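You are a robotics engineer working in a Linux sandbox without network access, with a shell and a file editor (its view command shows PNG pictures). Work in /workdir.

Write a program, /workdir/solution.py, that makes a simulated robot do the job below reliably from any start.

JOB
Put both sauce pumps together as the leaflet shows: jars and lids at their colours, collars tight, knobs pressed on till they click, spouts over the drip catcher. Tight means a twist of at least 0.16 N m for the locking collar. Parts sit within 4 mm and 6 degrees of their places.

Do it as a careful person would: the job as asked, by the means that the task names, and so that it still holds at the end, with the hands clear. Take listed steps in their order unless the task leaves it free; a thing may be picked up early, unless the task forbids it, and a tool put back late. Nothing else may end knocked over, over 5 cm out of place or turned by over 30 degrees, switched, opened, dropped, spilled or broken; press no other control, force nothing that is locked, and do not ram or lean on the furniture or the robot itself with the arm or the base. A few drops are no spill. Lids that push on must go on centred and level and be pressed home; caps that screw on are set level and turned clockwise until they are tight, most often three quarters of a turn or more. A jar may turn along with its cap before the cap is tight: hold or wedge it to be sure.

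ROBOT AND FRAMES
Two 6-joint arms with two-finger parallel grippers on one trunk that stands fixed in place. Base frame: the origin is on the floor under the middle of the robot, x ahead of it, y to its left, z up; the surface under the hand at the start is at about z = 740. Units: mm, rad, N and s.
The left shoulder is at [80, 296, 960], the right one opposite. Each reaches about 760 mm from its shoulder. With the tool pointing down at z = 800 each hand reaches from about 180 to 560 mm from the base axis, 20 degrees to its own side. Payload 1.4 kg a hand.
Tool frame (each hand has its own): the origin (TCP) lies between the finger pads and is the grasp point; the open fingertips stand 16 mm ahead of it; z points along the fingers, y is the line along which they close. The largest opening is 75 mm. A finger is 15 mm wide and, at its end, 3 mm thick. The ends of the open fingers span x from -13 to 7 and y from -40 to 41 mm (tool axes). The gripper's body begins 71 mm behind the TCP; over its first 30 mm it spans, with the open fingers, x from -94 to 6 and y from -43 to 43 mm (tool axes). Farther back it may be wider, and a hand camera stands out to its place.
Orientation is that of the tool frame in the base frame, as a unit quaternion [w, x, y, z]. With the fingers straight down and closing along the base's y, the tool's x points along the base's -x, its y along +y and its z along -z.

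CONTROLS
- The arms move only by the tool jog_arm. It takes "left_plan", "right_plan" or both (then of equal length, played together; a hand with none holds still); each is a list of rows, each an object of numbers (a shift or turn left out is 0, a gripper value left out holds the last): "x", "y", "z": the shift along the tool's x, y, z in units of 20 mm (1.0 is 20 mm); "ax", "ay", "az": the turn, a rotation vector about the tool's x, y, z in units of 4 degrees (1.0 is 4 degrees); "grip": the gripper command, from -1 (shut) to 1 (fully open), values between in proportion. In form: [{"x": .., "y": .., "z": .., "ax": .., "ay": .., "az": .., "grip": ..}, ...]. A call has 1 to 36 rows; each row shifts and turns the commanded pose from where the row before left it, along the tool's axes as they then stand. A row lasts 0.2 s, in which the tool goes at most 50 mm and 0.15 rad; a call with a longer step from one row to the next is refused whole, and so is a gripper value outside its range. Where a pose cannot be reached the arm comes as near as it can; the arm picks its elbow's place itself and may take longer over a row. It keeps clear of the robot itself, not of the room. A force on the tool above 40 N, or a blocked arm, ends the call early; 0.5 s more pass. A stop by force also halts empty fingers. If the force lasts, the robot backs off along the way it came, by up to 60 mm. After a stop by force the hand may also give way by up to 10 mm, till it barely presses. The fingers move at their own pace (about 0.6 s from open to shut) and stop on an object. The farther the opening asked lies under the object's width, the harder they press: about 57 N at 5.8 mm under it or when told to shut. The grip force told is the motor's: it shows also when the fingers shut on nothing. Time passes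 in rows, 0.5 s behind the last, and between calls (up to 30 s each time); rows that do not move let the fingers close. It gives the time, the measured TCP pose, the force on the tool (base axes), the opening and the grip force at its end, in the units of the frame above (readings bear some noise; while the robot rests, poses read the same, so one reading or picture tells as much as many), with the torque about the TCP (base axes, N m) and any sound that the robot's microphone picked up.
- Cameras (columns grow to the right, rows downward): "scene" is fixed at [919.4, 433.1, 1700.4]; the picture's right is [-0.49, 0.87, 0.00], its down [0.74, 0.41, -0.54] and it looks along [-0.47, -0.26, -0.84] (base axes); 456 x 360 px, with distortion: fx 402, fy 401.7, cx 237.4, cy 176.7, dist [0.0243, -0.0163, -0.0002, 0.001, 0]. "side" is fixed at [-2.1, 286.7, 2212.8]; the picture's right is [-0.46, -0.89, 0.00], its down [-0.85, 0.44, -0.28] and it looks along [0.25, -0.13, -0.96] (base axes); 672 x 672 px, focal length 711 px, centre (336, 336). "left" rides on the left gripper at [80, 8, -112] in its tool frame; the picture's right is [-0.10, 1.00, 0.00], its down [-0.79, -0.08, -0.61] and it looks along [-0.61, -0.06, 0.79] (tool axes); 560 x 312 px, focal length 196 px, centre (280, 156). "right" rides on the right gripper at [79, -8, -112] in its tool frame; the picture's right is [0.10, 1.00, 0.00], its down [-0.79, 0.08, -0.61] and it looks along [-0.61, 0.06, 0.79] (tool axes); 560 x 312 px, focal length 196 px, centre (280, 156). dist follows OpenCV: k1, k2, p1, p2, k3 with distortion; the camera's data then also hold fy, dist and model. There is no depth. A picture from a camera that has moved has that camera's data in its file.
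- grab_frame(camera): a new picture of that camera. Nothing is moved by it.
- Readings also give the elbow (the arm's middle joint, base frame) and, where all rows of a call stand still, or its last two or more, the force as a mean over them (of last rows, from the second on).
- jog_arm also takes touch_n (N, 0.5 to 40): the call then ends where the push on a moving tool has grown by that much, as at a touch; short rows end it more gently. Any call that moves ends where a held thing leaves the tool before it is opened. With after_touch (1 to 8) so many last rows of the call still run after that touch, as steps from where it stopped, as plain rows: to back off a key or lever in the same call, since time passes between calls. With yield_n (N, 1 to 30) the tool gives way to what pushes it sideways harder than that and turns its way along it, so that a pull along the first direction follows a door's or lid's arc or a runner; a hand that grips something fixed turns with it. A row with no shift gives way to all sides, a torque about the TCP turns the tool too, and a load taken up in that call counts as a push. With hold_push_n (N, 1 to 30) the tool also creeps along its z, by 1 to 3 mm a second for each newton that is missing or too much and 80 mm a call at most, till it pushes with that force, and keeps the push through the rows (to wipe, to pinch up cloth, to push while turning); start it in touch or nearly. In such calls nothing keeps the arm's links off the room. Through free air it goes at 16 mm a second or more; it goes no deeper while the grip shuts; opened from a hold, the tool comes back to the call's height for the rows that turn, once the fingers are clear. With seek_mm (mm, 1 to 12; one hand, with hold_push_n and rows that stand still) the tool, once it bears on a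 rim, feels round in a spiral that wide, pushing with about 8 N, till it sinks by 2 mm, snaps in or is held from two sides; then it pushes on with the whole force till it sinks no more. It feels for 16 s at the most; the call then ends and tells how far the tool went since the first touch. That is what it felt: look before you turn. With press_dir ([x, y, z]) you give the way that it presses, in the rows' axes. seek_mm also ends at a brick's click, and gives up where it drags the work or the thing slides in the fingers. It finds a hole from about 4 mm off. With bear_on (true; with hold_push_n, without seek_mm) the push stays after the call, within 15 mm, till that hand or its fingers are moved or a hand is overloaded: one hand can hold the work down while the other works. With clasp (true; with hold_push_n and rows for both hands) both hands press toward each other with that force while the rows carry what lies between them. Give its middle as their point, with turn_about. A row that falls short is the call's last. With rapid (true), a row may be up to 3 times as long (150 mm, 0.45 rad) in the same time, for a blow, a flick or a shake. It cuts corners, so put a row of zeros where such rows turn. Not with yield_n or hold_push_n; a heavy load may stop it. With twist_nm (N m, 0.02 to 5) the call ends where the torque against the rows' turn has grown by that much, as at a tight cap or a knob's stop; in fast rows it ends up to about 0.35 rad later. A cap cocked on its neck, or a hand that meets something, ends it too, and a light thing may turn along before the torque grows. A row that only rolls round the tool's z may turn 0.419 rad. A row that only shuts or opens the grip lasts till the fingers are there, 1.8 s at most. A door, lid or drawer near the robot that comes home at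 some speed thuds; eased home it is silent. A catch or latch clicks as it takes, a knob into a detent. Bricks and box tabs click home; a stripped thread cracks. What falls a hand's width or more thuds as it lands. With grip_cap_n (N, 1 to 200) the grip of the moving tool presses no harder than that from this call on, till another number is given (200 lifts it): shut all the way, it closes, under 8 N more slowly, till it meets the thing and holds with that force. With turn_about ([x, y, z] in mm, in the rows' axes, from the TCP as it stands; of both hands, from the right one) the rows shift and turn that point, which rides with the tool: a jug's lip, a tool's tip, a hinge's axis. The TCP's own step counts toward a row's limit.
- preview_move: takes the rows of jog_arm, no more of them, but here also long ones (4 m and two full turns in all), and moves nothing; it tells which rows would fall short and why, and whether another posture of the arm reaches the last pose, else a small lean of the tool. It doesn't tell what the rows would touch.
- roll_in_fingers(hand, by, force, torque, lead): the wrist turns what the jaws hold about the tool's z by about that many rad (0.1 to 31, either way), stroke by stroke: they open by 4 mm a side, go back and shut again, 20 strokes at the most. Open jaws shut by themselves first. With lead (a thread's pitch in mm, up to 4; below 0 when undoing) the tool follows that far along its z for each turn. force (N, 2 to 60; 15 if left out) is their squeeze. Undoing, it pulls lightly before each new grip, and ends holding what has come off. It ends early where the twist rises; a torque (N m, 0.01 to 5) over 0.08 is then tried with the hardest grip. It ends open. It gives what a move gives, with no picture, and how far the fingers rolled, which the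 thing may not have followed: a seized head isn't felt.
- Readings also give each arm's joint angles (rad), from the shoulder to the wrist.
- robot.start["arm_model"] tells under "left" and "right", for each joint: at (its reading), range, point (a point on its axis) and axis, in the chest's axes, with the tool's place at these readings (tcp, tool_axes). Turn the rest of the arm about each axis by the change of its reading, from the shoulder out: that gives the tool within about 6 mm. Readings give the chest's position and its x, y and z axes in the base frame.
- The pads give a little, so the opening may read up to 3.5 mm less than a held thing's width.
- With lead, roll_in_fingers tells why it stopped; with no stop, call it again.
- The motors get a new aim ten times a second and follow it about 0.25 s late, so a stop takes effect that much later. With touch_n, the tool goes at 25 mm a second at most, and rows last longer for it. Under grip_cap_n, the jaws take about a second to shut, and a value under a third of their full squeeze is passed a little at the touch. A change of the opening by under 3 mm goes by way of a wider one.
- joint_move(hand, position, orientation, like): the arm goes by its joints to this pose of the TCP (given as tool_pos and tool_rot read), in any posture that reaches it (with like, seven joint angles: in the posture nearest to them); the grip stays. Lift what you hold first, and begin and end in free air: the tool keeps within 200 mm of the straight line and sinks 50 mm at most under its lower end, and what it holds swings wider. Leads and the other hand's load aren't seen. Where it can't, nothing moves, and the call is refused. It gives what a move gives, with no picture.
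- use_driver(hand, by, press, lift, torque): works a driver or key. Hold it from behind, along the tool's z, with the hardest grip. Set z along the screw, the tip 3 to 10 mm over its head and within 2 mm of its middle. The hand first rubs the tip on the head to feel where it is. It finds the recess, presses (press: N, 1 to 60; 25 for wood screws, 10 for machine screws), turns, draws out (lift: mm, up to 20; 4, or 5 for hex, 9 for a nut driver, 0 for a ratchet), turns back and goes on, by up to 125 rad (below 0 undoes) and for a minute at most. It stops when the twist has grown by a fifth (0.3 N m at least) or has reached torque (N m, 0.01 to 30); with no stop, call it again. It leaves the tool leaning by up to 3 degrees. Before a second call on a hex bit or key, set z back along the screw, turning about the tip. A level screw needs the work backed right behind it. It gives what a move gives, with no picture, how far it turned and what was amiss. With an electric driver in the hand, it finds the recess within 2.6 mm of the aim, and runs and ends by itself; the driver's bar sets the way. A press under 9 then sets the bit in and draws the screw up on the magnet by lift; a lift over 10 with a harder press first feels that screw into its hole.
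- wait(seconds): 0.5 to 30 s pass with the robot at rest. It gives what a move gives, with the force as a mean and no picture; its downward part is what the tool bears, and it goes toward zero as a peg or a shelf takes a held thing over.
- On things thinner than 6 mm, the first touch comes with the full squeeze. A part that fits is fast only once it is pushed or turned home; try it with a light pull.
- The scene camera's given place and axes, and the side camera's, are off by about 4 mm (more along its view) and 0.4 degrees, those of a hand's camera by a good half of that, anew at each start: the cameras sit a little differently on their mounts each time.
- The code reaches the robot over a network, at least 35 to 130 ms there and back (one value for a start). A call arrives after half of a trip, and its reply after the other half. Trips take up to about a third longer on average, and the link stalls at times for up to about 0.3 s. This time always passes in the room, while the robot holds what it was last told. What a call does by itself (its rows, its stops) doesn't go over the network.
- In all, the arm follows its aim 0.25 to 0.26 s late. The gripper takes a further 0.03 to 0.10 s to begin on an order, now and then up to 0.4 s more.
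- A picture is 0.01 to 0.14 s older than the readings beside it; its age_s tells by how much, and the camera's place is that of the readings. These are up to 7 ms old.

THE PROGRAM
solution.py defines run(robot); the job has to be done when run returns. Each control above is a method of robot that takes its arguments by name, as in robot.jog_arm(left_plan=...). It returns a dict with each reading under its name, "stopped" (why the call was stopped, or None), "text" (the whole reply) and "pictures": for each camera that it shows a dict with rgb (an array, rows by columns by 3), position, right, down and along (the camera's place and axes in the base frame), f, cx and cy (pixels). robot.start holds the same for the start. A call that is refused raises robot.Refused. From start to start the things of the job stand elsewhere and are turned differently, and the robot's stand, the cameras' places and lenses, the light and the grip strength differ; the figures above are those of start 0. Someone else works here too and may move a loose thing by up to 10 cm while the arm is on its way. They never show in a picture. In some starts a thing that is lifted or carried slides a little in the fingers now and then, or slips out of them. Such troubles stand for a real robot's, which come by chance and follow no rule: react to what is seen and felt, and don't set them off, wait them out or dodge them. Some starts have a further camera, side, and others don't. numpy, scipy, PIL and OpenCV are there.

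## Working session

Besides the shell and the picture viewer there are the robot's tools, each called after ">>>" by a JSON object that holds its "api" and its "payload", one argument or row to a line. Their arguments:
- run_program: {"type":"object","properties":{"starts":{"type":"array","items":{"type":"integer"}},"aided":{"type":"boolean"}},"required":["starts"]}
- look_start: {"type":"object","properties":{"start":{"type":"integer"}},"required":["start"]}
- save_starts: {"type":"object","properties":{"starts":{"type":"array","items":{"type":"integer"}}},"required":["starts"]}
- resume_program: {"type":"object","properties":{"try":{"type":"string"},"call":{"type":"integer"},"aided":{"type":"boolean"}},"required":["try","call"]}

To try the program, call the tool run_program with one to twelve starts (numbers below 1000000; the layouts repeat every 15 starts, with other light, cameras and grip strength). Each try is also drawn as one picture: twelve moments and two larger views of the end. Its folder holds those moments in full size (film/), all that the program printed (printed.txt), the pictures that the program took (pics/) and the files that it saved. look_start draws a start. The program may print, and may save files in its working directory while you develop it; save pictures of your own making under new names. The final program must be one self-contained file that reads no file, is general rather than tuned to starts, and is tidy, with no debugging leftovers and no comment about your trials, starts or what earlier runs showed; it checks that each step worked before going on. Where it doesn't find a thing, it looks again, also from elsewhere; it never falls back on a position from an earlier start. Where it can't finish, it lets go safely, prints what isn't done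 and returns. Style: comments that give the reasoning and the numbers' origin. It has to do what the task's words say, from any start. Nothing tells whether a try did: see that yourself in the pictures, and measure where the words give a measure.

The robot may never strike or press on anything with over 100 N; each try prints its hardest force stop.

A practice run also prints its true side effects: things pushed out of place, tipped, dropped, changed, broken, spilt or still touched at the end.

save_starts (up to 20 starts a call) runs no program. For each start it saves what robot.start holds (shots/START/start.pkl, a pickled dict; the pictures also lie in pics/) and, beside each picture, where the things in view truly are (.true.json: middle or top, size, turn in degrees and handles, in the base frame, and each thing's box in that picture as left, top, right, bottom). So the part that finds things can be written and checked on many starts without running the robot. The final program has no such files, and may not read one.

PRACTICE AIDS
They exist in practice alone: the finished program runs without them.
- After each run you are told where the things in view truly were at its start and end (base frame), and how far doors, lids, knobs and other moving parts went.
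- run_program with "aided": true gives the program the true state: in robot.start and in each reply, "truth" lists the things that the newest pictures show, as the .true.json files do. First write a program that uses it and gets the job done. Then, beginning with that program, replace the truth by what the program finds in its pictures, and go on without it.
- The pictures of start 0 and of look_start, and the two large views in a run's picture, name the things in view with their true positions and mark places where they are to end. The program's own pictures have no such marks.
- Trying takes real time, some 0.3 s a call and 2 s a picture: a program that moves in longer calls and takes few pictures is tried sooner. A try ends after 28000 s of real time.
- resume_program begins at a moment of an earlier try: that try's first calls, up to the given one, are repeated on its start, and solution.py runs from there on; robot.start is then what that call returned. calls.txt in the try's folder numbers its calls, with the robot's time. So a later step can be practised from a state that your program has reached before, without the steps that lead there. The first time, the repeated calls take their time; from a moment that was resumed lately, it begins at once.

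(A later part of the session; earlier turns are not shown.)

```bash
cd /workdir; cat src/arm.py src/parts.py src/grips.py
```

```text
# ---------------------------------------------------------------- moving an arm

# A joint comes to rest short of its command by this much (rad), when moved down and up: its friction.
LAG = np.array([[-4, -13, -11, -6, -7, -5], [4, 13, 6, 7.5, 7, 6]]) / 1000
LEVER = np.array([400, 450, 330, 240, 170, 60])  # mm that the tool and its load move for one rad of each joint

# Why the true tool is not where it is read, as (usual value, spread); all are refined from the pictures.
OFFSET, FLEX, PLAY, BASE, WOBBLE = slice(0, 6), slice(6, 12), slice(12, 18), slice(18, 24), slice(24, 30)
ARM_USUAL = np.concatenate([np.radians([0, 0, -0.5, 0.7, 0, 0]),  # joint zeros
                            np.radians([0, 0.05, 0.22, 0.55, 0.3, 0.3]),  # give under gravity, per N m
                            np.radians([-0.17, -0.03, 0, -0.03, -0.08, 0]),  # play, taken up against the motor
                            np.zeros(12)])  # the arm's foot, and a rest that changes with the posture
ARM_SPREAD = np.concatenate([np.radians([1.0, 1.0, 1.5, 2.0, 1.3, 1.5]), np.radians([0.01, 0.05, 0.2, 0.4, 0.5, 0.4]),
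                             np.radians([0.05, 0.04, 0.05, 0.06, 0.06, 0.06]),
                             [3, 3, 3, 0.004, 0.004, 0.004], [0.9, 0.9, 0.9, 0.003, 0.003, 0.003]])


class Trouble(Exception):
    """A step did not go as planned; the caller looks again and tries anew."""


class Lost(Trouble):
    """A thing is not where it was thought to be."""

    def __init__(self, thing):
        super().__init__(f'the {thing.name} was lost from sight')
        self.thing = thing


class Arm:
    """One arm. Poses that go in and out are true ones; the readings' error and the joints' lag are made up for here."""

    def __init__(self, robot, hand):
        self.robot, self.hand = robot, hand
        self.error = ARM_USUAL.copy()
        self.lag = np.zeros(6)  # command less reading
        self.usual = LAG.copy()  # the lags that this arm has shown of late; they change with posture and load
        self.aim, self.sure = None, False  # the commanded pose, and whether it is known for certain
        self.held = None
        self.take(robot.start)
        self.mount = Node(inv(self.read) @ camera_pose(robot.start['pictures'][hand]))  # where the camera sits on the hand
        self.last_q = self.q  # the posture for which the wobble was last known

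    def correct(self, step):
        self.error = self.error + step

    def take(self, reply):
        self.reply = reply
        self.width = float(reply[self.hand + '_grip_width'])
        self.force = np.array(reply[self.hand + '_contact_force'], float)
        self.read = frame(reply[self.hand + '_tool_pos'], quat_to_matrix(reply[self.hand + '_tool_rot']))
        self.q = inverse(self.hand, self.read)
        if 'now the measured one' in (reply.get('stopped') or ''):
            self.aim = self.read
        if self.aim is not None:
            self.lag = inverse(self.hand, self.aim) - self.q

    def joint_terms(self, q, lag):
        return np.hstack([np.eye(6), np.diag(gravity_torque(self.hand, q)), np.diag(np.tanh(lag / 0.003))])

    def foot(self):
        base = frame(arm_base(self.hand))
        return nudge(base, self.error[BASE]) @ inv(base)

    def pose(self):
        """Where the tool truly is."""
        q = self.q + self.joint_terms(self.q, self.lag) @ self.error[:18]
        return self.foot() @ nudge(forward(self.hand, q)[0], self.error[WOBBLE])

    def sensitivity(self):
        """How pose() changes with each term of the error."""
        return np.hstack([tool_jacobian(self.hand, self.q) @ self.joint_terms(self.q, self.lag),
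                          adjoint(inv(self.read) @ frame(arm_base(self.hand))), np.eye(6)])

    def joints_for(self, T):
        """The joint readings at which the tool truly has the pose T, but for the joints' play."""
        true = inverse(self.hand, inv(self.foot()) @ T @ inv(nudge(np.eye(4), self.error[WOBBLE])))
        q = true - self.joint_terms(true, np.zeros(6)) @ self.error[:18]
        return true - self.joint_terms(q, np.zeros(6)) @ self.error[:18]

    def play(self, lag):
        return self.error[PLAY] * np.tanh(lag / 0.003)

    def jog(self, rows, **options):
        self.take(self.robot.jog_arm(**{self.hand + '_plan': rows}, **options))
        return self.reply['stopped']

    def usual_aim(self):
        return forward(self.hand, self.q + np.clip(self.lag, *self.usual))[0]

    def lose_aim(self):
        """After a call in which the robot chose its own way, the commanded pose can only be guessed."""
        self.aim, self.sure = self.usual_aim(), False

    def resync(self):
        """Makes the commanded pose known again; for free air only."""
        self.aim, self.sure = self.usual_aim(), True
        self.take(self.robot.joint_move(hand=self.hand, position=[float(v) for v in self.aim[:3, 3]],
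                                        orientation=[float(v) for v in matrix_to_quat(self.aim[:3, :3])]))

    def rows_to(self, commands):
        """Rows that lead the commanded pose through the given ones, within the limits of 50 mm and 0.15 rad a row."""
        rows = []
        for T in commands:
            whole = gap(self.aim, T)
            n = max(1, math.ceil(max(np.linalg.norm(whole[:3]) / 49, np.linalg.norm(whole[3:]) / 0.148)))
            for k in range(n):
                step = gap(self.aim, T) / (n - k)
                self.aim = nudge(self.aim, step)
                rows.append(dict(zip(('x', 'y', 'z', 'ax', 'ay', 'az'),
                                     map(float, np.concatenate([step[:3] / 20, np.degrees(step[3:]) / 4])))))
        return rows

    def twist(self):
        """The torque (N m) that meets a clockwise turn, as seen from above."""
        return float(self.reply[self.hand + '_torque'][2])

    def run(self, rows, **options):
        for first in range(0, len(rows), 36):
            stopped = self.jog(rows[first:first + 36], **options)
            if stopped and options:
                return stopped
            if stopped or any('out of reach' in key and key.startswith(self.hand) for key in self.reply):
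                self.lose_aim()
                raise Trouble(f'the {self.hand} arm was stopped: {stopped or "out of reach"}')

    def follow(self, path, opening=None, still=0, share=1.0, touching=False, **options):
        """Goes through true tool poses, one to a row. Each command leads by the lag that its joint will have; a joint
        is not turned back for less than 0.3 mm. The lags that show at the end of a free move are learnt."""
        lag = np.clip(self.lag, *(self.usual + [[-0.004], [0.004]]))
        middle, first = self.usual.mean(0), self.q
        at, sense, commands = self.q + self.play(self.lag), np.sign(lag - middle), []
        for T in path:
            way = self.joints_for(T) - at
            moving = np.abs(way) * LEVER > np.where(way * sense > 0, 0.1, 0.3)
            at, sense = at + way * moving, np.where(moving, np.sign(way), sense)
            lag = np.where(moving, middle + share * sense * (self.usual[1] - middle), lag)
            commands.append(forward(self.hand, at + lag - self.play(lag))[0])
        rows = self.rows_to(commands) + [{'x': 0.0} for _ in range(still)]
        if opening is not None:
            rows[0]['grip'] = float(opening / 37.5 - 1)
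        stopped = self.run(rows, **options)
        if still and not touching:
            surplus = self.lag - np.where(sense > 0, self.usual[1], self.usual[0])
            news = np.clip(surplus, -0.012, 0.012) * ((np.abs(self.q - first) > 0.004) | (surplus * sense > 0))
            self.usual = np.clip(self.usual + news * np.where([sense < 0, sense > 0], 0.45, 0.2), LAG - 0.018, LAG + 0.018)
        return stopped

    def go(self, *stops, pace=20.0, still=1, touching=False):
        """Straight lines through true poses, at about pace mm a row."""
        path = []
        for A, B in zip((self.pose(),) + stops, stops):
            n = max(1, math.ceil(length(gap(A, B)) / pace))
            path += [between(A, B, (k + 1) / n) for k in range(n)]
        self.follow(path, still=still, touching=touching)

    def miss(self, T, point=(0, 0, 0)):
        """How far (room axes) a point of the tool is from where it would be at the pose T."""
        return apply(self.pose(), point) - apply(T, point)

    def settle(self, T, within, point=(0, 0, 0), tries=4):
        """Creeps up on the pose T till the point (tool axes) is within so many mm along each of the room's axes.
        Reversals are made a little short, since a joint is easy to move on, and hard to take back."""
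        for _ in range(tries):
            if np.linalg.norm(self.miss(T, point) / within) < 1 and np.linalg.norm(gap(self.pose(), T)[3:]) < 0.015:
                return
            self.follow([T], share=0.8, still=2)

    def circle(self, radius):
        """Leads the command round a level circle and back; the soft arm follows it by a few millimetres."""
        middle = self.aim
        self.run(self.rows_to([shifted(middle, radius * rot_z(a)[:, 0]) for a in range(0, 405, 45)] + [middle] * 2))

    def set_grip(self, opening, squeeze=200):
        self.jog([{'grip': float(opening / 37.5 - 1)}], grip_cap_n=squeeze)


# ---------------------------------------------------------------- the parts

# Sizes were measured in close pictures. Each part's frame has its origin under its middle, z up, y to the back.
TABLE, MAT = 740.0, 8.0
POCKET_X, POCKET_Y, POCKET_FLOOR = 50.2, 31.3, 10.0
TRAY_Y, TRAY_FLOOR = -61.0, 7.0
BARREL_Y, RISER_Y = 20.0, -28.0


def outline_of(corners):
    return list(zip(corners, corners[1:] + corners[:1]))


STAND = Shape([prism(0, 31.55, 95, 61.95, 0, 52), prism(0, -61.95, 95, 31.55, 0, 13)],
              [prism(s * POCKET_X, POCKET_Y, 28.5, 53.4, POCKET_FLOOR, 52) for s in (-1, 1)]
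              + [prism(0, TRAY_Y, 82.5, 27.3, TRAY_FLOOR, 13)], step=3.1,
              lines=[line for s in (-1, 1) for line in outline_of(
                  [(s * x, -30.4, z) for x, z in ((20, 32.5), (80, 32.5), (80, 48), (20, 48))])])
JAR = Shape([prism(0, 0, 26.7, 51.7, 0, 85, 6.5)], [prism(0, 0, 24.3, 49.3, 3, 85, 5)], step=2.6)
LID = Shape([prism(0, 0, 28, 53, 0.5, 9)], [disc(0, BARREL_Y, 15.7, 0.5, 9), disc(0, RISER_Y, 10.1, 0.5, 9)], step=2.1)
BODY = Shape([prism(0, 0, 23, 48, 0, 7.3, 8), disc(0, BARREL_Y, 14.8, 7.3, 104), disc(0, RISER_Y, 9.5, 7.3, 92.3)],
             [disc(0, BARREL_Y, 10.8, 10, 104), disc(0, RISER_Y, 5.8, 60, 92.3)], step=2.1)
CATCHER = Shape([prism(0, 0, 79.5, 24.6, 0, 18, 7)], [prism(0, 0, 77.5, 22.6, 2, 18, 6)], step=2.6)
PLUNGER = Shape([disc(0, 0, 10.4, 0, 16), disc(0, 0, 4.9, 16, 89)], step=2.1)
BALL = Shape([], bars=[((0, 0, 0), (0, 0, 0), 6.9)])
SPRING = Shape([disc(0, 0, 10.1, -22.2, 22.2)], step=1.6, slack=0.4,
               core=(np.array([(x, y, z) for x in (-7, 7) for y in (-7, 7) for z in np.linspace(-22, 22, 20)]), np.ones((80, 3)) / 3 ** 0.5))
COLLAR = Shape([disc(0, 0, 19.9, 0, 18.7)], [disc(0, 0, 5.7, 15.5, 18.7)], step=1.6)
KNOB = Shape([disc(0, 0, 9, 0, 13.5), disc(0, 0, 15.2, 13.5, 22.3)], step=1.6)
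SPOUT_AXIS = np.array([(0, 0, 0), (0, 0, 34)] + [(0, -14 + 14 * math.cos(a), 48 + 14 * math.sin(a)) for a in np.linspace(0, math.pi / 2, 4)]
                      + [(0, -57 - 8 * math.sin(a), 54 + 8 * math.cos(a)) for a in np.linspace(0, math.pi / 2, 3)] + [(0, -65, 42)])
SPOUT_LEGS = list(zip(SPOUT_AXIS, SPOUT_AXIS[1:]))
SPOUT = Shape([disc(0, 0, 5.4, 0, 24), disc(0, 0, 9, 24, 28), disc(0, 0, 5.9, 28, 34), disc(0, -65, 5.9, 42, 54)],
              bars=[(a, b, 5.9) for a, b in SPOUT_LEGS[1:-1]], step=1.6,
              tube=(np.vstack([spread(a, b, 1.0) for a, b in SPOUT_LEGS]),
                    np.array([unit(b - a) for a, b in SPOUT_LEGS for _ in spread(a, b, 1.0)]), 5.7))
PLUNGER_HOLDERS = [(-116.7, 105.6), (-46.7, 105.6)]
SPOUT_HOLDERS = [(42.7, 116.6), (114.4, 116.6)]
LID_RAILS = [(105.5, -74.8), (105.5, 68.3)]
SMALL_MAT = Shape([prism(0, 0, 150, 150, 0, MAT)] + [disc(x, y, 14.4, MAT, 18.7) for x, y in PLUNGER_HOLDERS]
                  + [disc(x, -40, 6.7, MAT, 19.5) for x in (-116.4, -56.4)]
                  + [disc(x, y, 10, MAT, 33) for x, y in SPOUT_HOLDERS],
                  [disc(x, y, 5.8, 10, 33) for x, y in SPOUT_HOLDERS]
                  + [disc(x, y, 10.9, MAT, 18.7) for x, y in PLUNGER_HOLDERS], step=4.1)
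LID_MAT = Shape([prism(0, 0, 150, 150, 0, MAT)]
                + [prism(x, y + s * 42.5, 36, 4, MAT, 19.5) for x, y in LID_RAILS for s in (-1, 1)], step=4.1)
LEAFLET = Shape([prism(0, 0, 210, 149.5, -2, 0)], step=8.0,
                lines=[((x, -142.5, 0), (x, 119.5, 0)) for x in (-101, 0, 101)] + [((-202, y, 0), (202, y, 0)) for y in (-55.5, 32, 119.5)])


class Kind:
    """What is known of a kind of part: how many there are, its tint, and the poses in which it rests on level ground,
    each with the turn about the vertical after which it looks the same (0 if it is round). It is set down in the first."""

    def __init__(self, name, count, shape, tint, rests, round_=False, step=4.0):
        self.name, self.count, self.shape, self.tint, self.rests, self.round = name, count, shape, tint, rests, round_
        self.cloud, self.step = shape.surface(step), step
        self.usable_rests = 2 if name in ('spring', 'spout') else 1
        self.least_score = 0.3 if name in ('leaflet', 'spring') else 0.4


def lifted(z, R=None):
    return frame((0, 0, z), R)


LEVEL = np.eye(4)
FIXED = ('small mat', 'lid mat', 'leaflet')
KINDS = {k.name: k for k in [
    Kind('small mat', 1, SMALL_MAT, 'green', [(LEVEL, 360)]),
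    Kind('lid mat', 1, LID_MAT, 'green', [(LEVEL, 360)]),
    Kind('leaflet', 1, LEAFLET, 'grey', [(lifted(142, rot_x(66)), 360)], step=10.0),
    Kind('stand', 1, STAND, 'grey', [(LEVEL, 360)]),
    *[Kind(colour + ' jar', 1, JAR, colour, [(LEVEL, 180)]) for colour in ('red', 'yellow')],
    *[Kind(colour + ' lid', 1, LID, colour, [(LEVEL, 360), (lifted(12), 360)]) for colour in ('red', 'yellow')],
    Kind('catcher', 1, CATCHER, 'black', [(LEVEL, 180)]),
    Kind('body', 2, BODY, 'grey', [(LEVEL, 360)], step=3.0),
    Kind('plunger', 2, PLUNGER, 'grey', [(LEVEL, 0)], True, 3.0),
    Kind('ball', 2, BALL, 'grey', [(lifted(7), 0)], True, 3.0),
    Kind('spring', 2, SPRING, 'grey', [(lifted(22.5), 0), (lifted(10.4, rot_y(90)), 180)], True, 3.0),
    Kind('collar', 2, COLLAR, 'grey', [(LEVEL, 0)], True, 3.0),
    Kind('knob', 2, KNOB, 'grey', [(LEVEL, 0)], True, 3.0),
    Kind('spout', 2, SPOUT, 'grey', [(lifted(10.8, rot_y(s * 95)), 360) for s in (-1, 1)], step=3.0)]}


# ---------------------------------------------------------------- how each part can be held

X_AXIS, Y_AXIS = np.eye(3)[:2]
PITCHES = np.arange(-22, 22) * 90 / 11  # these steps take in 33 degrees, the most that the hand can lean at table level
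# Where on the pads a part may lie, as x, z and a cost: low parts can only be had by the tips, or by one corner.
DEEP, MIDWAY = [(-3, 2, 0)], [(-3, 5, 0), (-2, 9, 0.15), (-8, 9, 0.25)]
BY_TIPS = [(-2, 9, 0), (-2, 11, 0.15), (-8, 9.5, 0.2), (2, 11, 0.25), (-8, 11, 0.4)]


def hold(point, axis, width, pads, spare=18.0, cost=0.0):
    """Grips that close along the axis on the point, coming from all round; they open by spare mm over the width."""
    start = unit(np.cross(axis, Y_AXIS)) if abs(axis[2]) > 0.9 else -UP
    for y in (np.array(axis, float), -np.array(axis, float)):
        for angle in PITCHES:
            z = rot(y * math.radians(angle)) @ start
            for x, depth, extra in pads:
                T = frame(point, np.array([np.cross(y, z), y, z]).T) @ frame((-x, 0, -depth))
                yield T, width, min(width + spare, 75.0), cost + extra


def spins(step=20):
    return [frame(R=rot_z(a)) for a in range(0, 360, step)]


class Grips:
    """The grips of a kind in which the hand touches the part with its pads alone, as tool poses in the part's frame,
    and the turns after which the part is as it was."""

    def __init__(self, name, turns, *holds):
        shape, usable = KINDS[name].shape, []
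        ups = np.array([(rest @ turn)[2, :3] for rest, _ in KINDS[name].rests for turn in turns])
        for T, width, opening, cost in (grip for grips in holds for grip in grips):
            if (ups @ T[:3, 2]).min() > -0.2:
                continue  # it would come from below, however the part lies
            shut, wide = hand_points(width), hand_points(opening)
            points = np.vstack([shut - [0, 0, 0, 0.8]] + [wide - [0, 0, back, 0] for back in (0, 12, 30)])
            p = apply(T, points[:, :3])
            near = np.linalg.norm(p - shape.middle, axis=1) < shape.radius + points[:, 3]
            if (shape.distance(p[near]) >= points[near, 3]).all():
                usable.append((T, width, opening, cost))
        self.tools, self.widths, self.openings, self.costs = map(np.array, zip(*usable))
        self.turns = np.array(turns)


def all_grips():
    grips = {
        'stand': Grips('stand', [LEVEL], *[hold((0, y, 39), X_AXIS, 43.4, DEEP, cost=abs(y - 20) / 40) for y in (20, 0, 45)]),
        # In its tray the catcher is too close to the stand's wall for a finger, so it is pinched by its own wall.
        'catcher': Grips('catcher', spins(180), hold((0, 0, 11), Y_AXIS, 49.2, BY_TIPS[:3], 22),
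                         *[hold((x, -23.6, 15), Y_AXIS, 2.0, BY_TIPS[:3], 16, 0.1 + abs(x) / 100) for x in (0, -40, 40)],
                         hold((78.5, 0, 15), X_AXIS, 2.0, BY_TIPS[:3], 16, 0.8)),
        'body': Grips('body', [LEVEL], *[hold((0, y, z), rot_z(a)[:, 0], width, MIDWAY[:1], 22, cost) for a in range(0, 180, 15)
                                         for y, z, width, cost in ((BARREL_Y, 97, 29.6, 0), (RISER_Y, 82, 19, 0.6))]),
        'plunger': Grips('plunger', spins(), hold((0, 0, 74), Y_AXIS, 9.8, MIDWAY[:1], 22), hold((0, 0, 50), Y_AXIS, 9.8, BY_TIPS[:1], 22, 0.5)),
        # A ball has one way of being held; it is the ball that may be turned any way.
        'ball': Grips('ball', [spin @ frame(R=rot_y(a)) for spin in spins(10) for a in PITCHES[17:30]],
                      [grip for grip in hold((0, 0, 0), Y_AXIS, 13.8, BY_TIPS, 16) if grip[0][2, 2] < -0.999 and grip[0][1, 1] > 0]),
        'spring': Grips('spring', [spin @ flip for spin in spins() for flip in (LEVEL, frame(R=rot_x(180)))],
                        [grip for grip in hold((0, 0, 12), Y_AXIS, 20.2, MIDWAY) if grip[0][2, 2] < 0.01 and grip[0][1, 1] > 0]),
        # A collar is screwed on by a roll about the tool's own axis.
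        'collar': Grips('collar', spins(), hold((0, 0, 10.5), X_AXIS, 39.6, [(0, 8.5, 0), (-8, 9, 0.2)])),
        'knob': Grips('knob', spins(), hold((0, 0, 18), X_AXIS, 30.4, MIDWAY)),
        # A lying spout leans by 5 degrees on its flange.
        'spout': Grips('spout', [LEVEL], hold((0, 0, 40), Y_AXIS, 11.8, BY_TIPS, 14, 0.5), hold((0, 0, 11), Y_AXIS, 10.8, BY_TIPS[:3], 16, 0.3),
                       *[hold((0, y, 62), axis, 11.8, pads, 16, cost) for y, cost in ((-30, 0), (-42, 0.2))
                         for axis, pads in ((rot_y(5) @ UP, BY_TIPS[1:]), (rot_y(-5) @ UP, BY_TIPS[1:]), (X_AXIS, MIDWAY[:1]))])}
    jar = Grips('red jar', spins(180), *[hold((0, y, 71), X_AXIS, 53.4, DEEP, 20, abs(y) / 60) for y in (0, -25, 25)],
                *[hold((x, 0, 76), X_AXIS, 2.4, MIDWAY[:1], 20, 2.0) for x in (-25.5, 25.5)],
                *[hold((0, y, 76), Y_AXIS, 2.4, MIDWAY[:1], 20, 2.4) for y in (-50.5, 50.5)])
    lid = Grips('red lid', [LEVEL], *[hold((0, y, 4.7), X_AXIS, 56, BY_TIPS[1:] + [(-2, 12.5, 0.3)], 17, abs(y) / 50) for y in (0, -15, 15)])
    return {**grips, 'red jar': jar, 'yellow jar': jar, 'red lid': lid, 'yellow lid': lid}
```

```bash
cd /workdir; cat src/world.py src/find.py
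```

```text
# ---------------------------------------------------------------- where things are

class Thing(Node):
    """A part in the room. While it is held, its pose is kept in the frame of that hand's tool."""

    def __init__(self, kind, T):
        super().__init__(T)
        self.kind, self.shape, self.name = kind, kind.shape, kind.name
        self.holder = None
        self.parent = None  # the part that it sits in or on, once it is in its place

    def pose(self):
        return self.T if self.holder is None else self.holder.pose() @ self.T


def own_axes(T, covariance):
    """A covariance given along the room's axes, along the axes of T."""
    A = adjoint(frame(R=T[:3, :3].T))
    return A @ covariance @ A.T


class World:
    """The arms, the things and the latest pictures, all tied together in one filter."""

    def __init__(self, robot):
        self.robot, self.filter = robot, Filter()
        self.arms = {hand: Arm(robot, hand) for hand in SIDE}
        self.things, self.pictures = [], []
        for arm in self.arms.values():
            self.filter.put(arm, [], np.diag(ARM_SPREAD ** 2))
            self.filter.put(arm.mount, [], variances([2.3, 2.3, 3.0], 0.15))
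            self.fit_mount(arm, Picture(robot.start['pictures'][arm.hand]))

    def fit_mount(self, arm, picture):
        """The wide open fingers show where the camera sits."""
        fit = Fit([(picture, np.eye(4), [])], Fingers(arm.width), *self.filter.relation(arm.mount, ORIGIN))
        if fit.score > 0.55:
            self.filter.observe(arm.mount, ORIGIN, fit.T, fit.information, fit.pull)

    def tool_error(self, arm):
        """The terms of the tool pose's error. The wobble is forgotten as the arm leaves the posture it was seen in."""
        kept = np.ones(len(ARM_SPREAD))
        kept[WOBBLE] = math.exp(-np.linalg.norm(arm.q - arm.last_q) / 0.8)
        arm.error, arm.last_q = arm.error * kept, arm.q
        self.filter.put(arm, [(arm, np.diag(kept))], np.diag((1 - kept ** 2) * ARM_SPREAD ** 2))
        return arm.sensitivity()

    def look(self, arm):
        picture = Picture(self.robot.grab_frame(camera=arm.hand)['pictures'][arm.hand])
        error = adjoint(inv(arm.mount.T)) @ self.tool_error(arm)
        picture.T, picture.arm = arm.pose() @ arm.mount.T, arm
        picture.covered = hand_mask(picture, arm.mount.T, arm.width)
        self.filter.put(picture, [(arm, error), (arm.mount, np.eye(6))], variances(0.15, 0.03))
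        self.pictures.append(picture)
        return picture

    def forget_pictures(self):
        while self.pictures:
            self.filter.drop(self.pictures.pop())

    def add(self, kind, T, covariance):
        thing = Thing(kind, T)
        self.things.append(thing)
        self.filter.put(thing, [], covariance)
        return thing

    def remove(self, thing):
        self.things.remove(thing)
        self.filter.drop(thing)

    def put(self, thing, T, covariance, holder=None):
        """Starts afresh on a thing's pose: in the room, or in the frame of the holder's tool."""
        if thing.holder:
            thing.holder.held = None
        thing.T, thing.holder, thing.parent = T, holder, None
        if holder:
            holder.held = thing
        self.filter.put(thing, [], self.spinless(thing.kind, covariance))

    def tie(self, thing, parent, local, play):
        """The thing has that pose in its parent's frame, but for the play."""
        self.put(thing, parent.T @ local, play)
        self.filter.put(thing, [(parent, adjoint(inv(local)))], self.spinless(thing.kind, play))
        thing.parent = parent

    def family(self, thing):
        """The thing and all that rides on it."""
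        return [thing] + [t for child in self.things if child.parent is thing for t in self.family(child)]

    def loosen(self, thing, covariance):
        """The thing may have shifted by so much, and what rides on it along with it."""
        shove = Node(thing.T)
        self.filter.put(shove, [], self.spinless(thing.kind, covariance))
        for member in self.family(thing):
            self.filter.put(member, [(member, np.eye(6)), (shove, adjoint(inv(member.T) @ thing.T))], variances(0, 0))
        self.filter.drop(shove)

    def named(self, name):
        return [thing for thing in self.things if thing.name == name]

    def in_camera(self, picture, thing):
        return inv(picture.arm.mount.T) @ thing.T if thing.holder is picture.arm else inv(picture.T) @ thing.pose()

    def in_the_way(self, picture, shape, T, but=None):
        """The shapes and poses of the things that may hide a shape at T, all in the picture's frame."""
        middle, others = apply(T, shape.middle), []
        for other in self.things:
            U = self.in_camera(picture, other)
            if other is not but and bar_distance(apply(U, [other.shape.middle]), (0, 0, 0), middle, other.shape.radius)[0] < shape.radius:
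                others.append((other.shape, U))
        return others

    def fit(self, picture, thing):
        T, covariance = self.filter.relation(picture.arm.mount if thing.holder else picture, thing)
        return Fit([(picture, np.eye(4), self.in_the_way(picture, thing.shape, T, thing))], thing.shape, T, covariance)

    def accept(self, picture, thing, fit):
        self.filter.observe(picture.arm.mount if thing.holder else picture, thing, fit.T, fit.information, fit.pull)

    def study(self, picture, things=None):
        """Fits the things, the largest first, and takes in the good fits. Gives each thing's fit."""
        fits = {}
        for thing in sorted(self.things if things is None else things, key=lambda t: -t.shape.radius):
            if thing.holder in (None, picture.arm):
                fit = fits[thing] = self.fit(picture, thing)
                fit.good = fit.count > 20 and fit.score > thing.kind.least_score and fit.surprise < 5
                if fit.good:
                    self.accept(picture, thing, fit)
        return fits

    def mats(self):
        return [thing for thing in self.things if thing.kind.tint == 'green']

    def ground(self, xy):
        """Height of the table or mat at each of the places."""
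        z = np.full(len(xy), TABLE)
        for mat in self.mats():
            z[np.abs((xy - mat.T[:2, 3]) @ mat.T[:2, :2]).max(1) < 150] = TABLE + MAT
        return z

    def on_table(self, xy):
        """The table ends a little in front of the mats."""
        return xy[..., 0] > self.mats()[0].T[0, 3] - 203

    def underside(self, kind, T):
        """The ground's heights under the part's lowest points."""
        p = apply(T, kind.cloud)
        return self.ground(p[p[:, 2] < p[:, 2].min() + 6, :2])

    def grounded(self, kind, T):
        """A scanned pose, moved up or down if it has come to lie over other ground."""
        lowest = apply(T, kind.cloud)[:, 2].min()
        if lowest > TABLE + MAT + 3:
            return T
        return shifted(T, UP * (self.underside(kind, T).mean() - lowest))

    def resting(self, kind, T, mm, deg):
        """Covariance of a resting part's pose. It is level, unless it lies across the edge of a mat."""
        ground = np.hstack([self.underside(kind, shifted(T, (x, y, 0))) for x in (-mm, mm) for y in (-mm, mm)])
        rise, lean = (0.3, 0.15) if np.ptp(ground) == 0 else (0.7 * mm, deg)
        if kind.name == 'spout':
            rise, lean = max(rise, 1.0), max(lean, 2.0)
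        middle = frame(apply(T, kind.shape.middle))
        A = adjoint(inv(T) @ middle)
        return self.spinless(kind, A @ variances([mm, mm, rise], [lean, lean, deg]) @ A.T)

    @staticmethod
    def spinless(kind, covariance):
        """A round part's turn about its axis can't be seen and does not matter, so it is held fixed."""
        free = np.array([1, 1, 1, kind.name != 'ball', kind.name != 'ball', not kind.round], float)
        return covariance * np.outer(free, free) + variances(0.01, 0.01)


# ---------------------------------------------------------------- finding things

def silhouette(picture, kind, T, grow):
    """The pixels that a part at T (in the picture's frame) covers, and so many mm round them."""
    mask = np.zeros(picture.covered.shape, np.uint8)
    p = apply(T, kind.cloud)
    p = p[p[:, 2] > 40]
    uv = np.rint(picture.project(p)).astype(int)
    inside = (uv >= 0).all(1) & (uv < [picture.width, picture.height]).all(1)
    size = np.ceil((kind.step / 2 + grow) * picture.f / p[:, 2]).astype(int)
    for n in np.unique(size[inside]):
        dots = np.zeros_like(mask)
        dots[tuple(uv[inside & (size == n)].T[::-1])] = 1
        mask |= cv2.dilate(dots, cv2.getStructuringElement(cv2.MORPH_ELLIPSE, (2 * n + 1, 2 * n + 1)))
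    return mask > 0


class Finder:
    """Finds parts in the pictures that the world holds. Tints, summed over all pictures on a map of the table, propose
    places; there the parts' edges are fitted in several pictures at once. What is found is masked out."""

    CELL = 4.0

    def __init__(self, world, low=(120, -620), high=(850, 850)):
        self.world, self.pictures = world, list(world.pictures)
        self.cells = np.stack(np.meshgrid(*[np.arange(a, b, self.CELL) for a, b in zip(low, high)], indexing='ij'), -1)
        self.explained = {picture: picture.covered.copy() for picture in self.pictures}

    def heat(self, tint, height, size):
        """How much of the tint the pictures show at that height over each cell, on average over size mm."""
        xy = self.cells.reshape(-1, 2)
        points = np.column_stack([xy, self.world.ground(xy) + height])
        total, weight = np.zeros((2, len(xy)))
        for picture in self.pictures:
            p = apply(inv(picture.T), points)
            at = np.flatnonzero(picture.shows(p))
            u, v = np.rint(picture.project(p[at])).astype(int).T
            w = ~self.explained[picture][v, u] * (300 / np.linalg.norm(p[at], axis=1)) ** 3
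            total[at] += w * picture.tint(tint)[v, u]
            weight[at] += w
        total, weight = [cv2.GaussianBlur(a.reshape(self.cells.shape[:2]), (0, 0), size / self.CELL) for a in (total, weight)]
        return total / (weight + 0.25)

    def explain(self, thing):
        for picture in self.pictures:
            T = self.world.in_camera(picture, thing)
            if thing.kind.tint == 'green':  # things lie on the mats, so only their edges are accounted for
                lines = np.zeros(picture.covered.shape, np.uint8)
                u, v = np.rint(Edges(picture, thing.shape, T, most=9999).uv).astype(int).T
                lines[v, u] = 1
                self.explained[picture] |= cv2.dilate(lines, np.ones((7, 7))) > 0
            else:
                self.explained[picture] |= silhouette(picture, thing.kind, T, 2.0)

    def views(self, shape, T, most):
        """The nearest pictures that show a shape at T unhidden, as a fit takes them."""
        probes = apply(T, shape.middle + 0.3 * (shape.high - shape.low) * np.vstack([np.eye(3), -np.eye(3)]))
        ranked = []
        for picture in self.pictures:
            C = inv(picture.T)
            p = apply(C, probes)
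            ok = picture.shows(p)
            if ok.sum() >= 3:
                u, v = np.rint(picture.project(p[ok])).astype(int).T
                ranked.append((((~self.explained[picture][v, u]).sum() + 1) / np.linalg.norm(p.mean(0)) ** 2, picture, C))
        ranked.sort(key=lambda r: -r[0])
        return [(picture, C, self.world.in_the_way(picture, shape, C @ T)) for _, picture, C in ranked[:most]]

    def scan(self, kind, spot, reach, keep):
        """The best few resting poses of a kind with its middle near the spot, by a coarse match of edges."""
        shape, found = kind.shape, []
        shifts = np.linspace(-reach, reach, 2 * min(10, math.ceil(reach / 2.5)) + 1)
        for rest, period in kind.rests:
            rest = shifted(rest, -apply(rest, shape.middle) * [1, 1, 0])
            base = frame((*spot, self.world.ground(spot[None])[0]))
            views = self.views(shape, base @ rest, 3)
            stride = 30 if shape.radius < 100 else 15
            grid = np.stack(np.meshgrid(shifts, shifts, np.radians([-stride / 3, 0, stride / 3] if period else [0])), -1).reshape(-1, 3)
            moves = np.zeros((len(grid), 6))
            moves[:, [0, 1, 5]] = grid
            for yaw in range(0, period or 1, stride):
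                U = frame(R=rot_z(yaw)) @ rest
                edges = [e for picture, C, others in views for e in cues(picture, shape, C @ base @ U, others, 70)]
                if edges:
                    worth = agreement(edges, moves @ adjoint(inv(U)).T, 1.4 if shape.radius < 35 else 2.8)
                    found.append((worth.max(), nudge(base, moves[worth.argmax()]) @ U))
        return [T for _, T in sorted(found, key=lambda f: -f[0])[:keep]]

    def settle(self, kind, T):
        """Fits a part from a rough resting pose."""
        T = self.world.grounded(kind, T)
        return Fit(self.views(kind.shape, T, 4), kind.shape, T, self.world.resting(kind, T, 4.0, 7.0), 700)

    def adopt(self, kind, T):
        """Adds a part to the world, and lets every picture have its say on it."""
        thing = self.world.add(kind, T, self.world.resting(kind, T, 3.0, 3.0))
        for picture in self.pictures:
            self.world.study(picture, [thing])
        self.explain(thing)
        return thing

    def find_mats(self):
        """The two green mats come first: they are large enough to be fitted while the arms' errors are still unknown.
        Each is the square that covers the most green; the one with the small parts' holders is on the right."""
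        green, side = np.minimum(self.heat('green', MAT, 4) * 2, 1).astype(np.float32), round(300 / self.CELL)
        found = []
        for _ in range(2):
            best = (0,)
            for yaw in range(-20, 21, 2):
                turn = cv2.getRotationMatrix2D((side * 0.7, side * 0.7), -yaw, 1)
                turn[:, 2] += turn[:, :2] @ [side * 0.2, side * 0.2]
                square = cv2.warpAffine(np.ones((side, side), np.float32), turn, (round(side * 1.4) | 1,) * 2)
                covered = cv2.filter2D(green, -1, square, borderType=cv2.BORDER_CONSTANT)
                at = np.unravel_index(covered.argmax(), covered.shape)
                best = max(best, (covered[at], *self.cells[at], -yaw))
            if best[0] < 0.2 * side ** 2:
                return
            found.append(frame((*best[1:3], TABLE), rot_z(best[3] - 90)))
            green[np.abs(self.cells - best[1:3]).max(-1) < 190] = 0
        for name, T in zip(('small mat', 'lid mat'), sorted(found, key=lambda T: T[1, 3])):
            self.world.add(KINDS[name], T, variances([15, 15, 0.2], [0.05, 0.05, 4]))
        # The pictures that show most of a mat go first, and narrow down where the others have to search.
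        pairs = [(picture, mat) for picture in self.pictures for mat in self.world.mats()]
        for _ in range(2):
            shown = {(p, m): Edges(p, m.shape, self.world.in_camera(p, m), most=9999).weight.sum() for p, m in pairs}
            pairs = [(p, m) for p, m in sorted(pairs, key=shown.get, reverse=True)
                     if shown[p, m] > 80 and not self.world.study(p, [m])[m].good]
        for mat in self.world.mats():
            self.explain(mat)

    def tinted(self, kind, fit):
        """The area (mm²) of the fitted part that has its tint, less the area that has not."""
        areas = []
        for picture, C, _ in fit.views:
            mask = silhouette(picture, kind, C @ fit.T, -1.0) & ~self.explained[picture]
            areas.append((2 * picture.tint(kind.tint)[mask] - 1).sum() * (apply(C @ fit.T, kind.shape.middle)[2] / picture.f) ** 2)
        return float(np.mean(areas))

    def missing(self, names):
        return [KINDS[n] for n in names if sum(t.name == n for t in self.world.things) < KINDS[n].count]

    def best_at(self, kinds, spot):
        """The kind and fit that account best for what lies at the spot, or None."""
        options = []
        for kind in kinds:
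            for T in self.scan(kind, spot, min(0.45 * kind.shape.radius + 4, 60), 1 if kind.round else 3):
                fit = self.settle(kind, T)
                if fit.count:
                    area = self.tinted(kind, fit)
                    trace('   ', kind.name, apply(fit.T, kind.shape.middle).round(), round(fit.score, 2), round(area), round(fit.count))
                    if fit.score > kind.least_score and (area > 0 or kind.tint == 'grey' and kind.shape.radius > 60):
                        options.append(((fit.score - 0.25) * math.sqrt(max(area, 1) if kind.shape.radius < 60 or kind.tint != 'grey' else 1), kind, fit))
        return max(options, key=lambda o: o[0])[1:] if options else None

    def find(self, names, near, within, misses=4):
        """Looks for the missing parts among kinds of one tint, at the most promising places within reach of near."""
        liking = np.exp(-0.5 * (np.linalg.norm(self.cells - near, axis=-1) / within) ** 4) * self.world.on_table(self.cells)
        while misses and self.missing(names):
            kinds = self.missing(names)
            size = min(kind.shape.radius for kind in kinds) * 0.35
            heat = self.heat(kinds[0].tint, 8, size)
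            heat = (heat - 0.7 * cv2.GaussianBlur(heat, (0, 0), (2 * size + 20) / self.CELL)) * liking  # parts stand alone
            if heat.max() < 0.08:
                return
            spot = self.cells[np.unravel_index(heat.argmax(), heat.shape)]
            best = self.best_at(kinds, spot)
            trace(spot, round(heat.max(), 2), best and best[0].name)
            if best:
                self.adopt(best[0], best[1].T)
            else:
                liking = liking * (np.linalg.norm(self.cells - spot, axis=-1) > max(1.5 * size, 25))
                misses -= 1

    def find_all(self):
        small, large = [mat.T for mat in self.world.mats()]
        middle = (small[:2, 3] + large[:2, 3]) / 2
        for colour in ('red', 'yellow'):
            self.find([colour + ' lid', colour + ' jar'], large[:2, 3], 400)
        for kind in self.missing(['leaflet']):
            best = self.best_at([kind], middle + [240, 0])
            if best:
                self.adopt(kind, best[1].T)
        self.find(['stand'], middle, 180)
        self.find(['catcher'], large[:2, 3], 400)
        self.find(['body'], large[:2, 3], 450)
        for x, y in PLUNGER_HOLDERS:
            fit = self.settle(KINDS['plunger'], small @ frame((x, y, MAT)))
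            trace('plunger', fit.score)
            if fit.score > 0.4:
                self.adopt(KINDS['plunger'], fit.T)
        self.find(['collar', 'knob', 'spout', 'spring', 'ball', 'plunger'], small[:2, 3] + [0, 80], 520, 10)
```

```bash
cd /workdir; cat src/plan.py src/seats.py
```

```text
# ---------------------------------------------------------------- planning

BACK = 55.0  # mm by which the hand stands back along its fingers before a grip and after letting go
PLATE = np.array([prism(-140, 0, 300, 900, 0, 845)])  # the robot's own foot plate, with the room that it keeps from it
LOOSE = 8.0  # mm by which the fingers open to let go
RELAY_COST = 1.5  # setting a part down on the way is rated like a tilt of 55 degrees


def placed(T, points):
    """Points with their room in a fourth column, carried by the pose T."""
    return np.column_stack([apply(T, points[:, :3]), points[:, 3]])


def link_points(hand, T):
    """Points along the forearm and the wrist, with their room."""
    joints = forward(hand, inverse(hand, T))[1]
    p = np.vstack([spread(joints[2], joints[3], 40), spread(joints[3], joints[4], 25)])
    return np.column_stack([p, np.full(len(p), 55.0)])


def awkwardness(hand, tools):
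    """A cost that grows as the joints near their stops; endless where the poses are out of reach."""
    room = joint_room(inverse(hand, tools))
    return np.where(room < 0.03, np.inf, 14 * np.maximum(0.3 - room, 0) ** 2)


class Place:
    """Poses in which a part may be taken or left, each with a cost, and how far the part goes straight up from them."""

    def __init__(self, poses, rise, costs=0.0, upright=False, tried=None):
        self.poses, self.rise, self.upright = np.array(poses), rise, upright
        self.costs, self.tried = np.zeros(len(poses)) + costs, tried


class Stances:
    """The cost of every way for one hand to hold a part at a place, by pose, grip and turn of the part. Reach and
    ground are rated for all at once; the room among the things is checked only for those that come into question."""

    def __init__(self, planner, hand, thing, place, taking, chosen=None):
        self.planner, self.hand, self.thing, self.place, self.taking = planner, hand, thing, place, taking
        grips = self.grips = planner.grips[thing.name]
        self.cost = np.full((len(place.poses), len(grips.tools), len(grips.turns)), np.inf, np.float32)
        chosen = np.arange(len(grips.tools)) if chosen is None else chosen
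        relative = grips.turns @ grips.tools[chosen, None]
        for k, pose in enumerate(place.poses):
            tools = pose @ relative
            tilt = np.degrees(np.arccos(np.clip(-tools[..., 2, 2], -1, 1)))
            lowest = (tools[..., 2, :3] @ HAND_CORNERS[:, :3].T - HAND_CORNERS[:, 3]).min(-1) + tools[..., 2, 3]
            ok = (tilt < (4 if place.upright else 100)) & (lowest > planner.world.ground(pose[None, :2, 3])[0] - 2)
            if ok.any():
                ends = np.array([tools[ok]] * 3)
                ends[1, :, 2, 3] += place.rise
                ends[2, :, :3, 3] -= BACK * ends[2, :, :3, 2]
                cost = np.full(ok.shape, np.inf)
                cost[ok] = awkwardness(hand, ends).max(0) + (tilt[ok] / 45) ** 2 + place.costs[k]
                self.cost[k, chosen] = cost
        self.best = self.cost.min(2)
        self.checked = {}  # with the opening that has room

    def tool(self, k, grip):
        return self.place.poses[k] @ self.turn(k, grip) @ self.grips.tools[grip]

    def turn(self, k, grip):
        return self.grips.turns[self.cost[k, grip].argmin()]

    def opening(self, k, grip):
        return self.checked[k, grip, self.cost[k, grip].argmin()]

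    def crowding(self, clouds):
        """A cost for too little room. The fingertips may just touch the ground."""
        free, ground = self.planner.room(np.vstack(clouds), [self.thing])
        return np.inf if min(free, ground + 1.5) < 0 else (max(8 - free, 0) / 8) ** 2 + 0.2 * max(-ground, 0)

    def confirm(self, k, grip):
        """Whether the best turn for this pose and grip has been checked already; if not, that is done now."""
        index = k, grip, self.cost[k, grip].argmin()
        if index in self.checked:
            return True
        self.checked[index] = None
        T, width = self.tool(k, grip), self.grips.widths[grip]
        shut = hand_points(max(width - 2, 0))
        carrying = [placed(shifted(T, UP * up), shut) for up in np.linspace(0, self.place.rise, 2 + int(self.place.rise / 30))]
        cost = self.crowding(carrying + [link_points(self.hand, T)])
        if np.isfinite(cost):
            # A part is taken with the fingers well open, or else as narrow as they are for letting go.
            choices = [(self.grips.openings[grip], 0.0), (width + LOOSE + 1, 0.7)] if self.taking else [(width + LOOSE, 0.0)]
            options = [(max(cost, self.crowding([placed(T @ frame((0, 0, -back)), hand_points(opening)) for back in (0, 20, BACK)])) + extra,
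                        opening) for opening, extra in choices]
            cost, self.checked[index] = min(options)
        self.cost[index] += cost
        self.best[k, grip] = self.cost[k, grip].min()
        return False


class Leg:
    """One pick and place by one hand."""

    def __init__(self, start, end, k, grip, cost, final):
        self.hand, self.thing, self.cost, self.final = start.hand, start.thing, cost, final
        self.grip, self.width, self.opening = start.grips.tools[grip], start.grips.widths[grip], start.opening(0, grip)
        self.first_turn, self.last_turn = start.turn(0, grip), end.turn(k, grip)
        self.rise, self.choice, self.goal = start.place.rise, k, end.place.poses[k]


class Planner:
    """Chooses hands, grips and ways."""

    def __init__(self, world):
        self.world, self.grips = world, all_grips()
        self.kept_free = []  # poses of the stand on its way, where nothing may be set down

    def room(self, points, but=()):
        """The least room that the points have, beyond their own, from the things and from the ground."""
        p, own = points[:, :3], points[:, 3]
        low, high = (p - own[:, None]).min(0), (p + own[:, None]).max(0)
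        free = min(30.0, (prism_distance(PLATE, p) - own).min() + 4) if low[0] < 200 else 30.0
        for thing in self.world.things:
            shape, middle = thing.shape, apply(thing.T, thing.shape.middle)
            if thing in but or thing.holder or np.maximum(low - middle, middle - high).max() > shape.radius + free:
                continue
            q = apply(inv(thing.T), p)
            near = np.maximum(shape.low - q, q - shape.high).max(1) - own < free
            if near.any():
                distance = prism_distance(shape.solid[1:], q[near]) if thing.kind.tint == 'green' else shape.distance(q[near])
                free = min(free, (distance - own[near]).min())
        return free, (p[:, 2] - own - self.world.ground(p[:, :2])).min()

    def raised(self, hand, T, height):
        """The tool pose taken up to that height, and drawn in as far as the arm then needs; None if that is no help."""
        T = shifted(T, UP * max(height - T[2, 3], 0))
        inward = unit((arm_base(hand) - T[:3, 3]) * [1, 1, 0])
        for back in range(0, 300, 10):
            if joint_room(inverse(hand, shifted(T, inward * back))) > 0.025:
                return shifted(T, inward * back)
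        return None

    def route(self, arm, goal, opening):
        """True tool poses, one to a row, along the lowest way to the goal that keeps 20 mm of room. Close to its
        ends it need have no more room than they have."""
        points = hand_points(max(opening, arm.width))[::2]
        if arm.held:
            cloud = arm.held.kind.cloud[::3]
            points = np.vstack([points, placed(arm.held.T, np.column_stack([cloud, np.ones(len(cloud))]))])

        def room(T):
            return min(self.room(np.vstack([placed(T, points), link_points(arm.hand, T)])))

        start, options = arm.pose(), []
        ends = [(T, room(T)) for T in (start, goal)]
        heights = [0] + list(min(start[2, 3], goal[2, 3]) + np.arange(25, 330, 30))
        for height in heights:
            stops = [start] + [self.raised(arm.hand, T, height) for T in (start, goal)] + [goal]
            if any(T is None for T in stops):
                continue
            path = [T for A, B in zip(stops, stops[1:]) for T in swing(arm.hand, A, B)]
            worst = 0.0
            for T in (between(A, B, part) for A, B in zip([start] + path, path) for part in (0.5, 1)):
                needed = min([20] + [there - 2 + 0.15 * length(gap(end, T)) for end, there in ends])
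                worst = min(worst, room(T) - needed)
                if worst < -20:
                    break
            if worst == 0:
                return path
            options.append((worst, len(options), path))
        if not options or max(options)[0] < -12:
            raise Trouble(f'the {arm.hand} arm finds no way')
        return max(options)[2]

    def spots(self, thing):
        """Free level places between and on the mats, where the part can be set down."""
        world, kind = self.world, thing.kind
        small, large = [mat.T for mat in world.mats()]
        cells = np.mgrid[180:620:30.0, small[1, 3] - 120:large[1, 3] + 121:30.0].reshape(2, -1).T
        cells = cells[np.abs(cells[:, 0] - (small[0, 3] + large[0, 3]) / 2) < 150]
        cells = np.vstack([cells, apply(thing.T, thing.shape.middle)[:2]])
        poses, costs = [], []
        for rest, period in kind.rests[:kind.usable_rests]:
            rest = shifted(rest, -apply(rest, thing.shape.middle) * [1, 1, 0])
            # Its footprint, as a few points that have room enough to cover it.
            foot = apply(rest, kind.cloud)
            half = np.abs(foot[:, :2]).max(0)
            along = np.eye(3)[half.argmax()] * (half.max() - 0.7 * half.min())
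            for xy in cells:
                z = world.ground(xy[None])[0]
                for yaw in range(0, 360 if period else 1, 30):
                    middles = [(*xy, z + 12)] + np.linspace(-1, 1, 3)[:, None] * (rot_z(yaw) @ along)
                    rim = (middles[:, None, :2] + (half.min() + 8) * np.array([(1, 1), (1, -1), (-1, 1), (-1, -1)])).reshape(-1, 2)
                    if np.ptp(world.ground(rim)) or not world.on_table(rim - [25, 0]).all() or any(
                            STAND.distance(apply(inv(T), middles * [1, 1, 0] + [0, 0, TABLE + 3])).min() < half.min() + 45 for T in self.kept_free):
                        continue
                    free = self.room(np.column_stack([middles, np.full(3, half.min() + 6)]), [thing])[0]
                    if free > 8:
                        poses.append(frame((*xy, z), rot_z(yaw)) @ rest)
                        costs.append((30 - free) / 50)
                    elif free < -half.max():
                        break
        return Place(poses, 20.0, costs)

    def leg(self, thing, goal, start=None):
        """The first leg of the cheapest way to bring the part to the goal, at once or by way of a free spot. With no
        goal, it is brought to any free spot."""
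        start = start or Place([thing.T], 20.0)
        final = goal is not None
        goal = goal or self.spots(thing)
        first, last = [[Stances(self, hand, thing, place, place is start) for hand in SIDE] for place in (start, goal)]
        costs = self.grips[thing.name].costs
        direct = self.cheapest(first, last, costs, final)
        if not final or direct and direct.cost < RELAY_COST + 0.5:
            return direct
        spots = self.spots(thing)
        middle = [Stances(self, a.hand, thing, spots, True, np.union1d(self.best_grips(a), self.best_grips(b))) for a, b in zip(first, last)]
        for _ in range(1500):
            if not len(spots.poses):
                break
            # By hand, spot and grip: getting there, and getting on from there.
            there, on = [np.array([m.best + (end.best.min(0) + costs) for m, end in zip(middle, ends)]) for ends in (first, last)]
            total = there.min((0, 2)) + on.min((0, 2)) + RELAY_COST
            k = total.argmin()
            if total[k] >= (direct.cost if direct else np.inf):
                break
            (a, grip), (b, next_grip) = [np.unravel_index(c[:, k].argmin(), c[:, k].shape) for c in (there, on)]
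            if all([first[a].confirm(0, grip), middle[a].confirm(k, grip), middle[b].confirm(k, next_grip),
                    last[b].confirm(last[b].best[:, next_grip].argmin(), next_grip)]):
                return Leg(first[a], middle[a], k, grip, total[k], False)
        return direct

    @staticmethod
    def best_grips(stances, most=40):
        """The cheapest grips that have room."""
        found = []
        for _ in range(12 * most):
            cost = stances.best + stances.grips.costs
            cost[:, found] = np.inf
            k, grip = np.unravel_index(cost.argmin(), cost.shape)
            if len(found) == most or np.isinf(cost[k, grip]):
                break
            if stances.confirm(k, grip):
                found.append(grip)
        stances.cost[:, np.setdiff1d(np.arange(len(stances.grips.costs)), found)] = np.inf
        stances.best = stances.cost.min(2)
        return np.array(found, int)

    @staticmethod
    def cheapest(first, last, costs, final):
        for _ in range(800):
            total = np.array([a.best + b.best + costs for a, b in zip(first, last)])
            if not np.isfinite(total).any():
                break
            h, k, grip = np.unravel_index(total.argmin(), total.shape)
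            if first[h].confirm(0, grip) & last[h].confirm(k, grip):
                return Leg(first[h], last[h], k, grip, total[h, k, grip], final)
        return None


# ---------------------------------------------------------------- where each part belongs

class Seat:
    """A part's place in the frame of its parent. The part is let go at the pose local, to which it comes straight
    down from entry mm higher, and ends drop mm lower. It has play mm of room to each side."""

    def __init__(self, parent, local, entry, play, drop=0.0, yaws=(0,), upright=False):
        self.parent, self.entry, self.play, self.drop, self.upright = parent, entry, play, drop, upright
        self.locals = [local @ frame(R=rot_z(yaw)) for yaw in yaws]
        self.costs = [0.4 * bool(yaw) + abs(yaw) / 150 for yaw in yaws]

    def place(self):
        return Place([self.parent.T @ local for local in self.locals], self.entry + 15, self.costs, self.upright)


def in_barrel(z):
    return frame((0, BARREL_Y, z))


def seat_for(name, parent, x=0.0):
    return {'jar': lambda: Seat(parent, frame((x, POCKET_Y, POCKET_FLOOR)), 42, 1.5),
            'catcher': lambda: Seat(parent, frame((0, TRAY_Y, TRAY_FLOOR)), 6, 2.5),
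            'body': lambda: Seat(parent, lifted(3), 82, 1.2),
            'lid': lambda: Seat(parent, lifted(82), 22, 0.6),
            'ball': lambda: Seat(parent, in_barrel(115.5), 0, 3.0, drop=100.5),
            'spring': lambda: Seat(parent, in_barrel(108), 18.5, 0.6, drop=60.5),
            'plunger': lambda: Seat(parent, in_barrel(70.5), 33.5, 0.4),
            'collar': lambda: Seat(parent, in_barrel(96), 62, 0.6, upright=True),
            'knob': lambda: Seat(parent, lifted(78), 11, 0.4),
            'spout': lambda: Seat(parent, frame((0, RISER_Y, 68.3)), 24, 0.4, yaws=range(-105, 106, 15))}[name.split()[-1]]()


def stand_site(world):
    """Where the stand is best worked on, and the parts in its way. A collar can only be screwed on with the fingers
    straight down, which the left arm manages up to 430 mm from its axis; the nearer the right arm is as well, the
    fewer small parts have to be passed over. So the stand is drawn along the gap between the mats."""
    stand = world.named('stand')[0]
    loose = [t for t in world.things if t.name not in FIXED + ('stand',) and not t.parent]
    corners = np.array([(x, y, 0) for x in (-95, 95) for y in (-93.5, 93.5)])
    rim = np.vstack([spread(corners[a], corners[b], 20) for a, b in ((0, 1), (1, 3), (3, 2), (2, 0))] + [corners])
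    options = []
    for shift in np.mgrid[-250:60:10.0, -100:101:10.0, 0:1].reshape(3, -1).T:
        T = shifted(stand.T, shift)
        edge = apply(T, rim * 1.09)[:, :2]
        if shift.any() and (world.ground(edge).max() > TABLE or not world.on_table(edge + [5, 0]).all() or edge[:, 0].min() < 185):
            continue
        barrels = apply(T, [(s * POCKET_X, POCKET_Y + BARREL_Y, 0) for s in (-1, 1)])
        left, right = [np.linalg.norm((barrels - arm_base(hand))[:, :2], axis=1).max() for hand in SIDE]
        options.append(((max(left - 420, 0) / 30) ** 2 + (max(right - 450, 0) / 150) ** 2 + 0.5 * shift.any(), T))
    best = (np.inf,)
    for cost, T in sorted(options, key=lambda o: o[0]):
        if cost < best[0]:
            way = [between(stand.T, T, part) for part in (0.2, 0.4, 0.6, 0.8, 1)]
            near = [t for t in loose if np.linalg.norm(t.T[:2, 3] - way[2][:2, 3]) < 400 and (T != stand.T).any()]
            room = {t: min(STAND.distance(apply(inv(U) @ t.T, t.kind.cloud[::4])).min() for U in way) for t in near}
            now = {t: STAND.distance(apply(inv(stand.T) @ t.T, t.kind.cloud[::4])).min() for t in near}
            in_way = [t for t in near if room[t] < min(22, now[t] - 1)]
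            best = min(best, (cost + 0.7 * len(in_way), T, in_way), key=lambda o: o[0])
    return best[1:]
```

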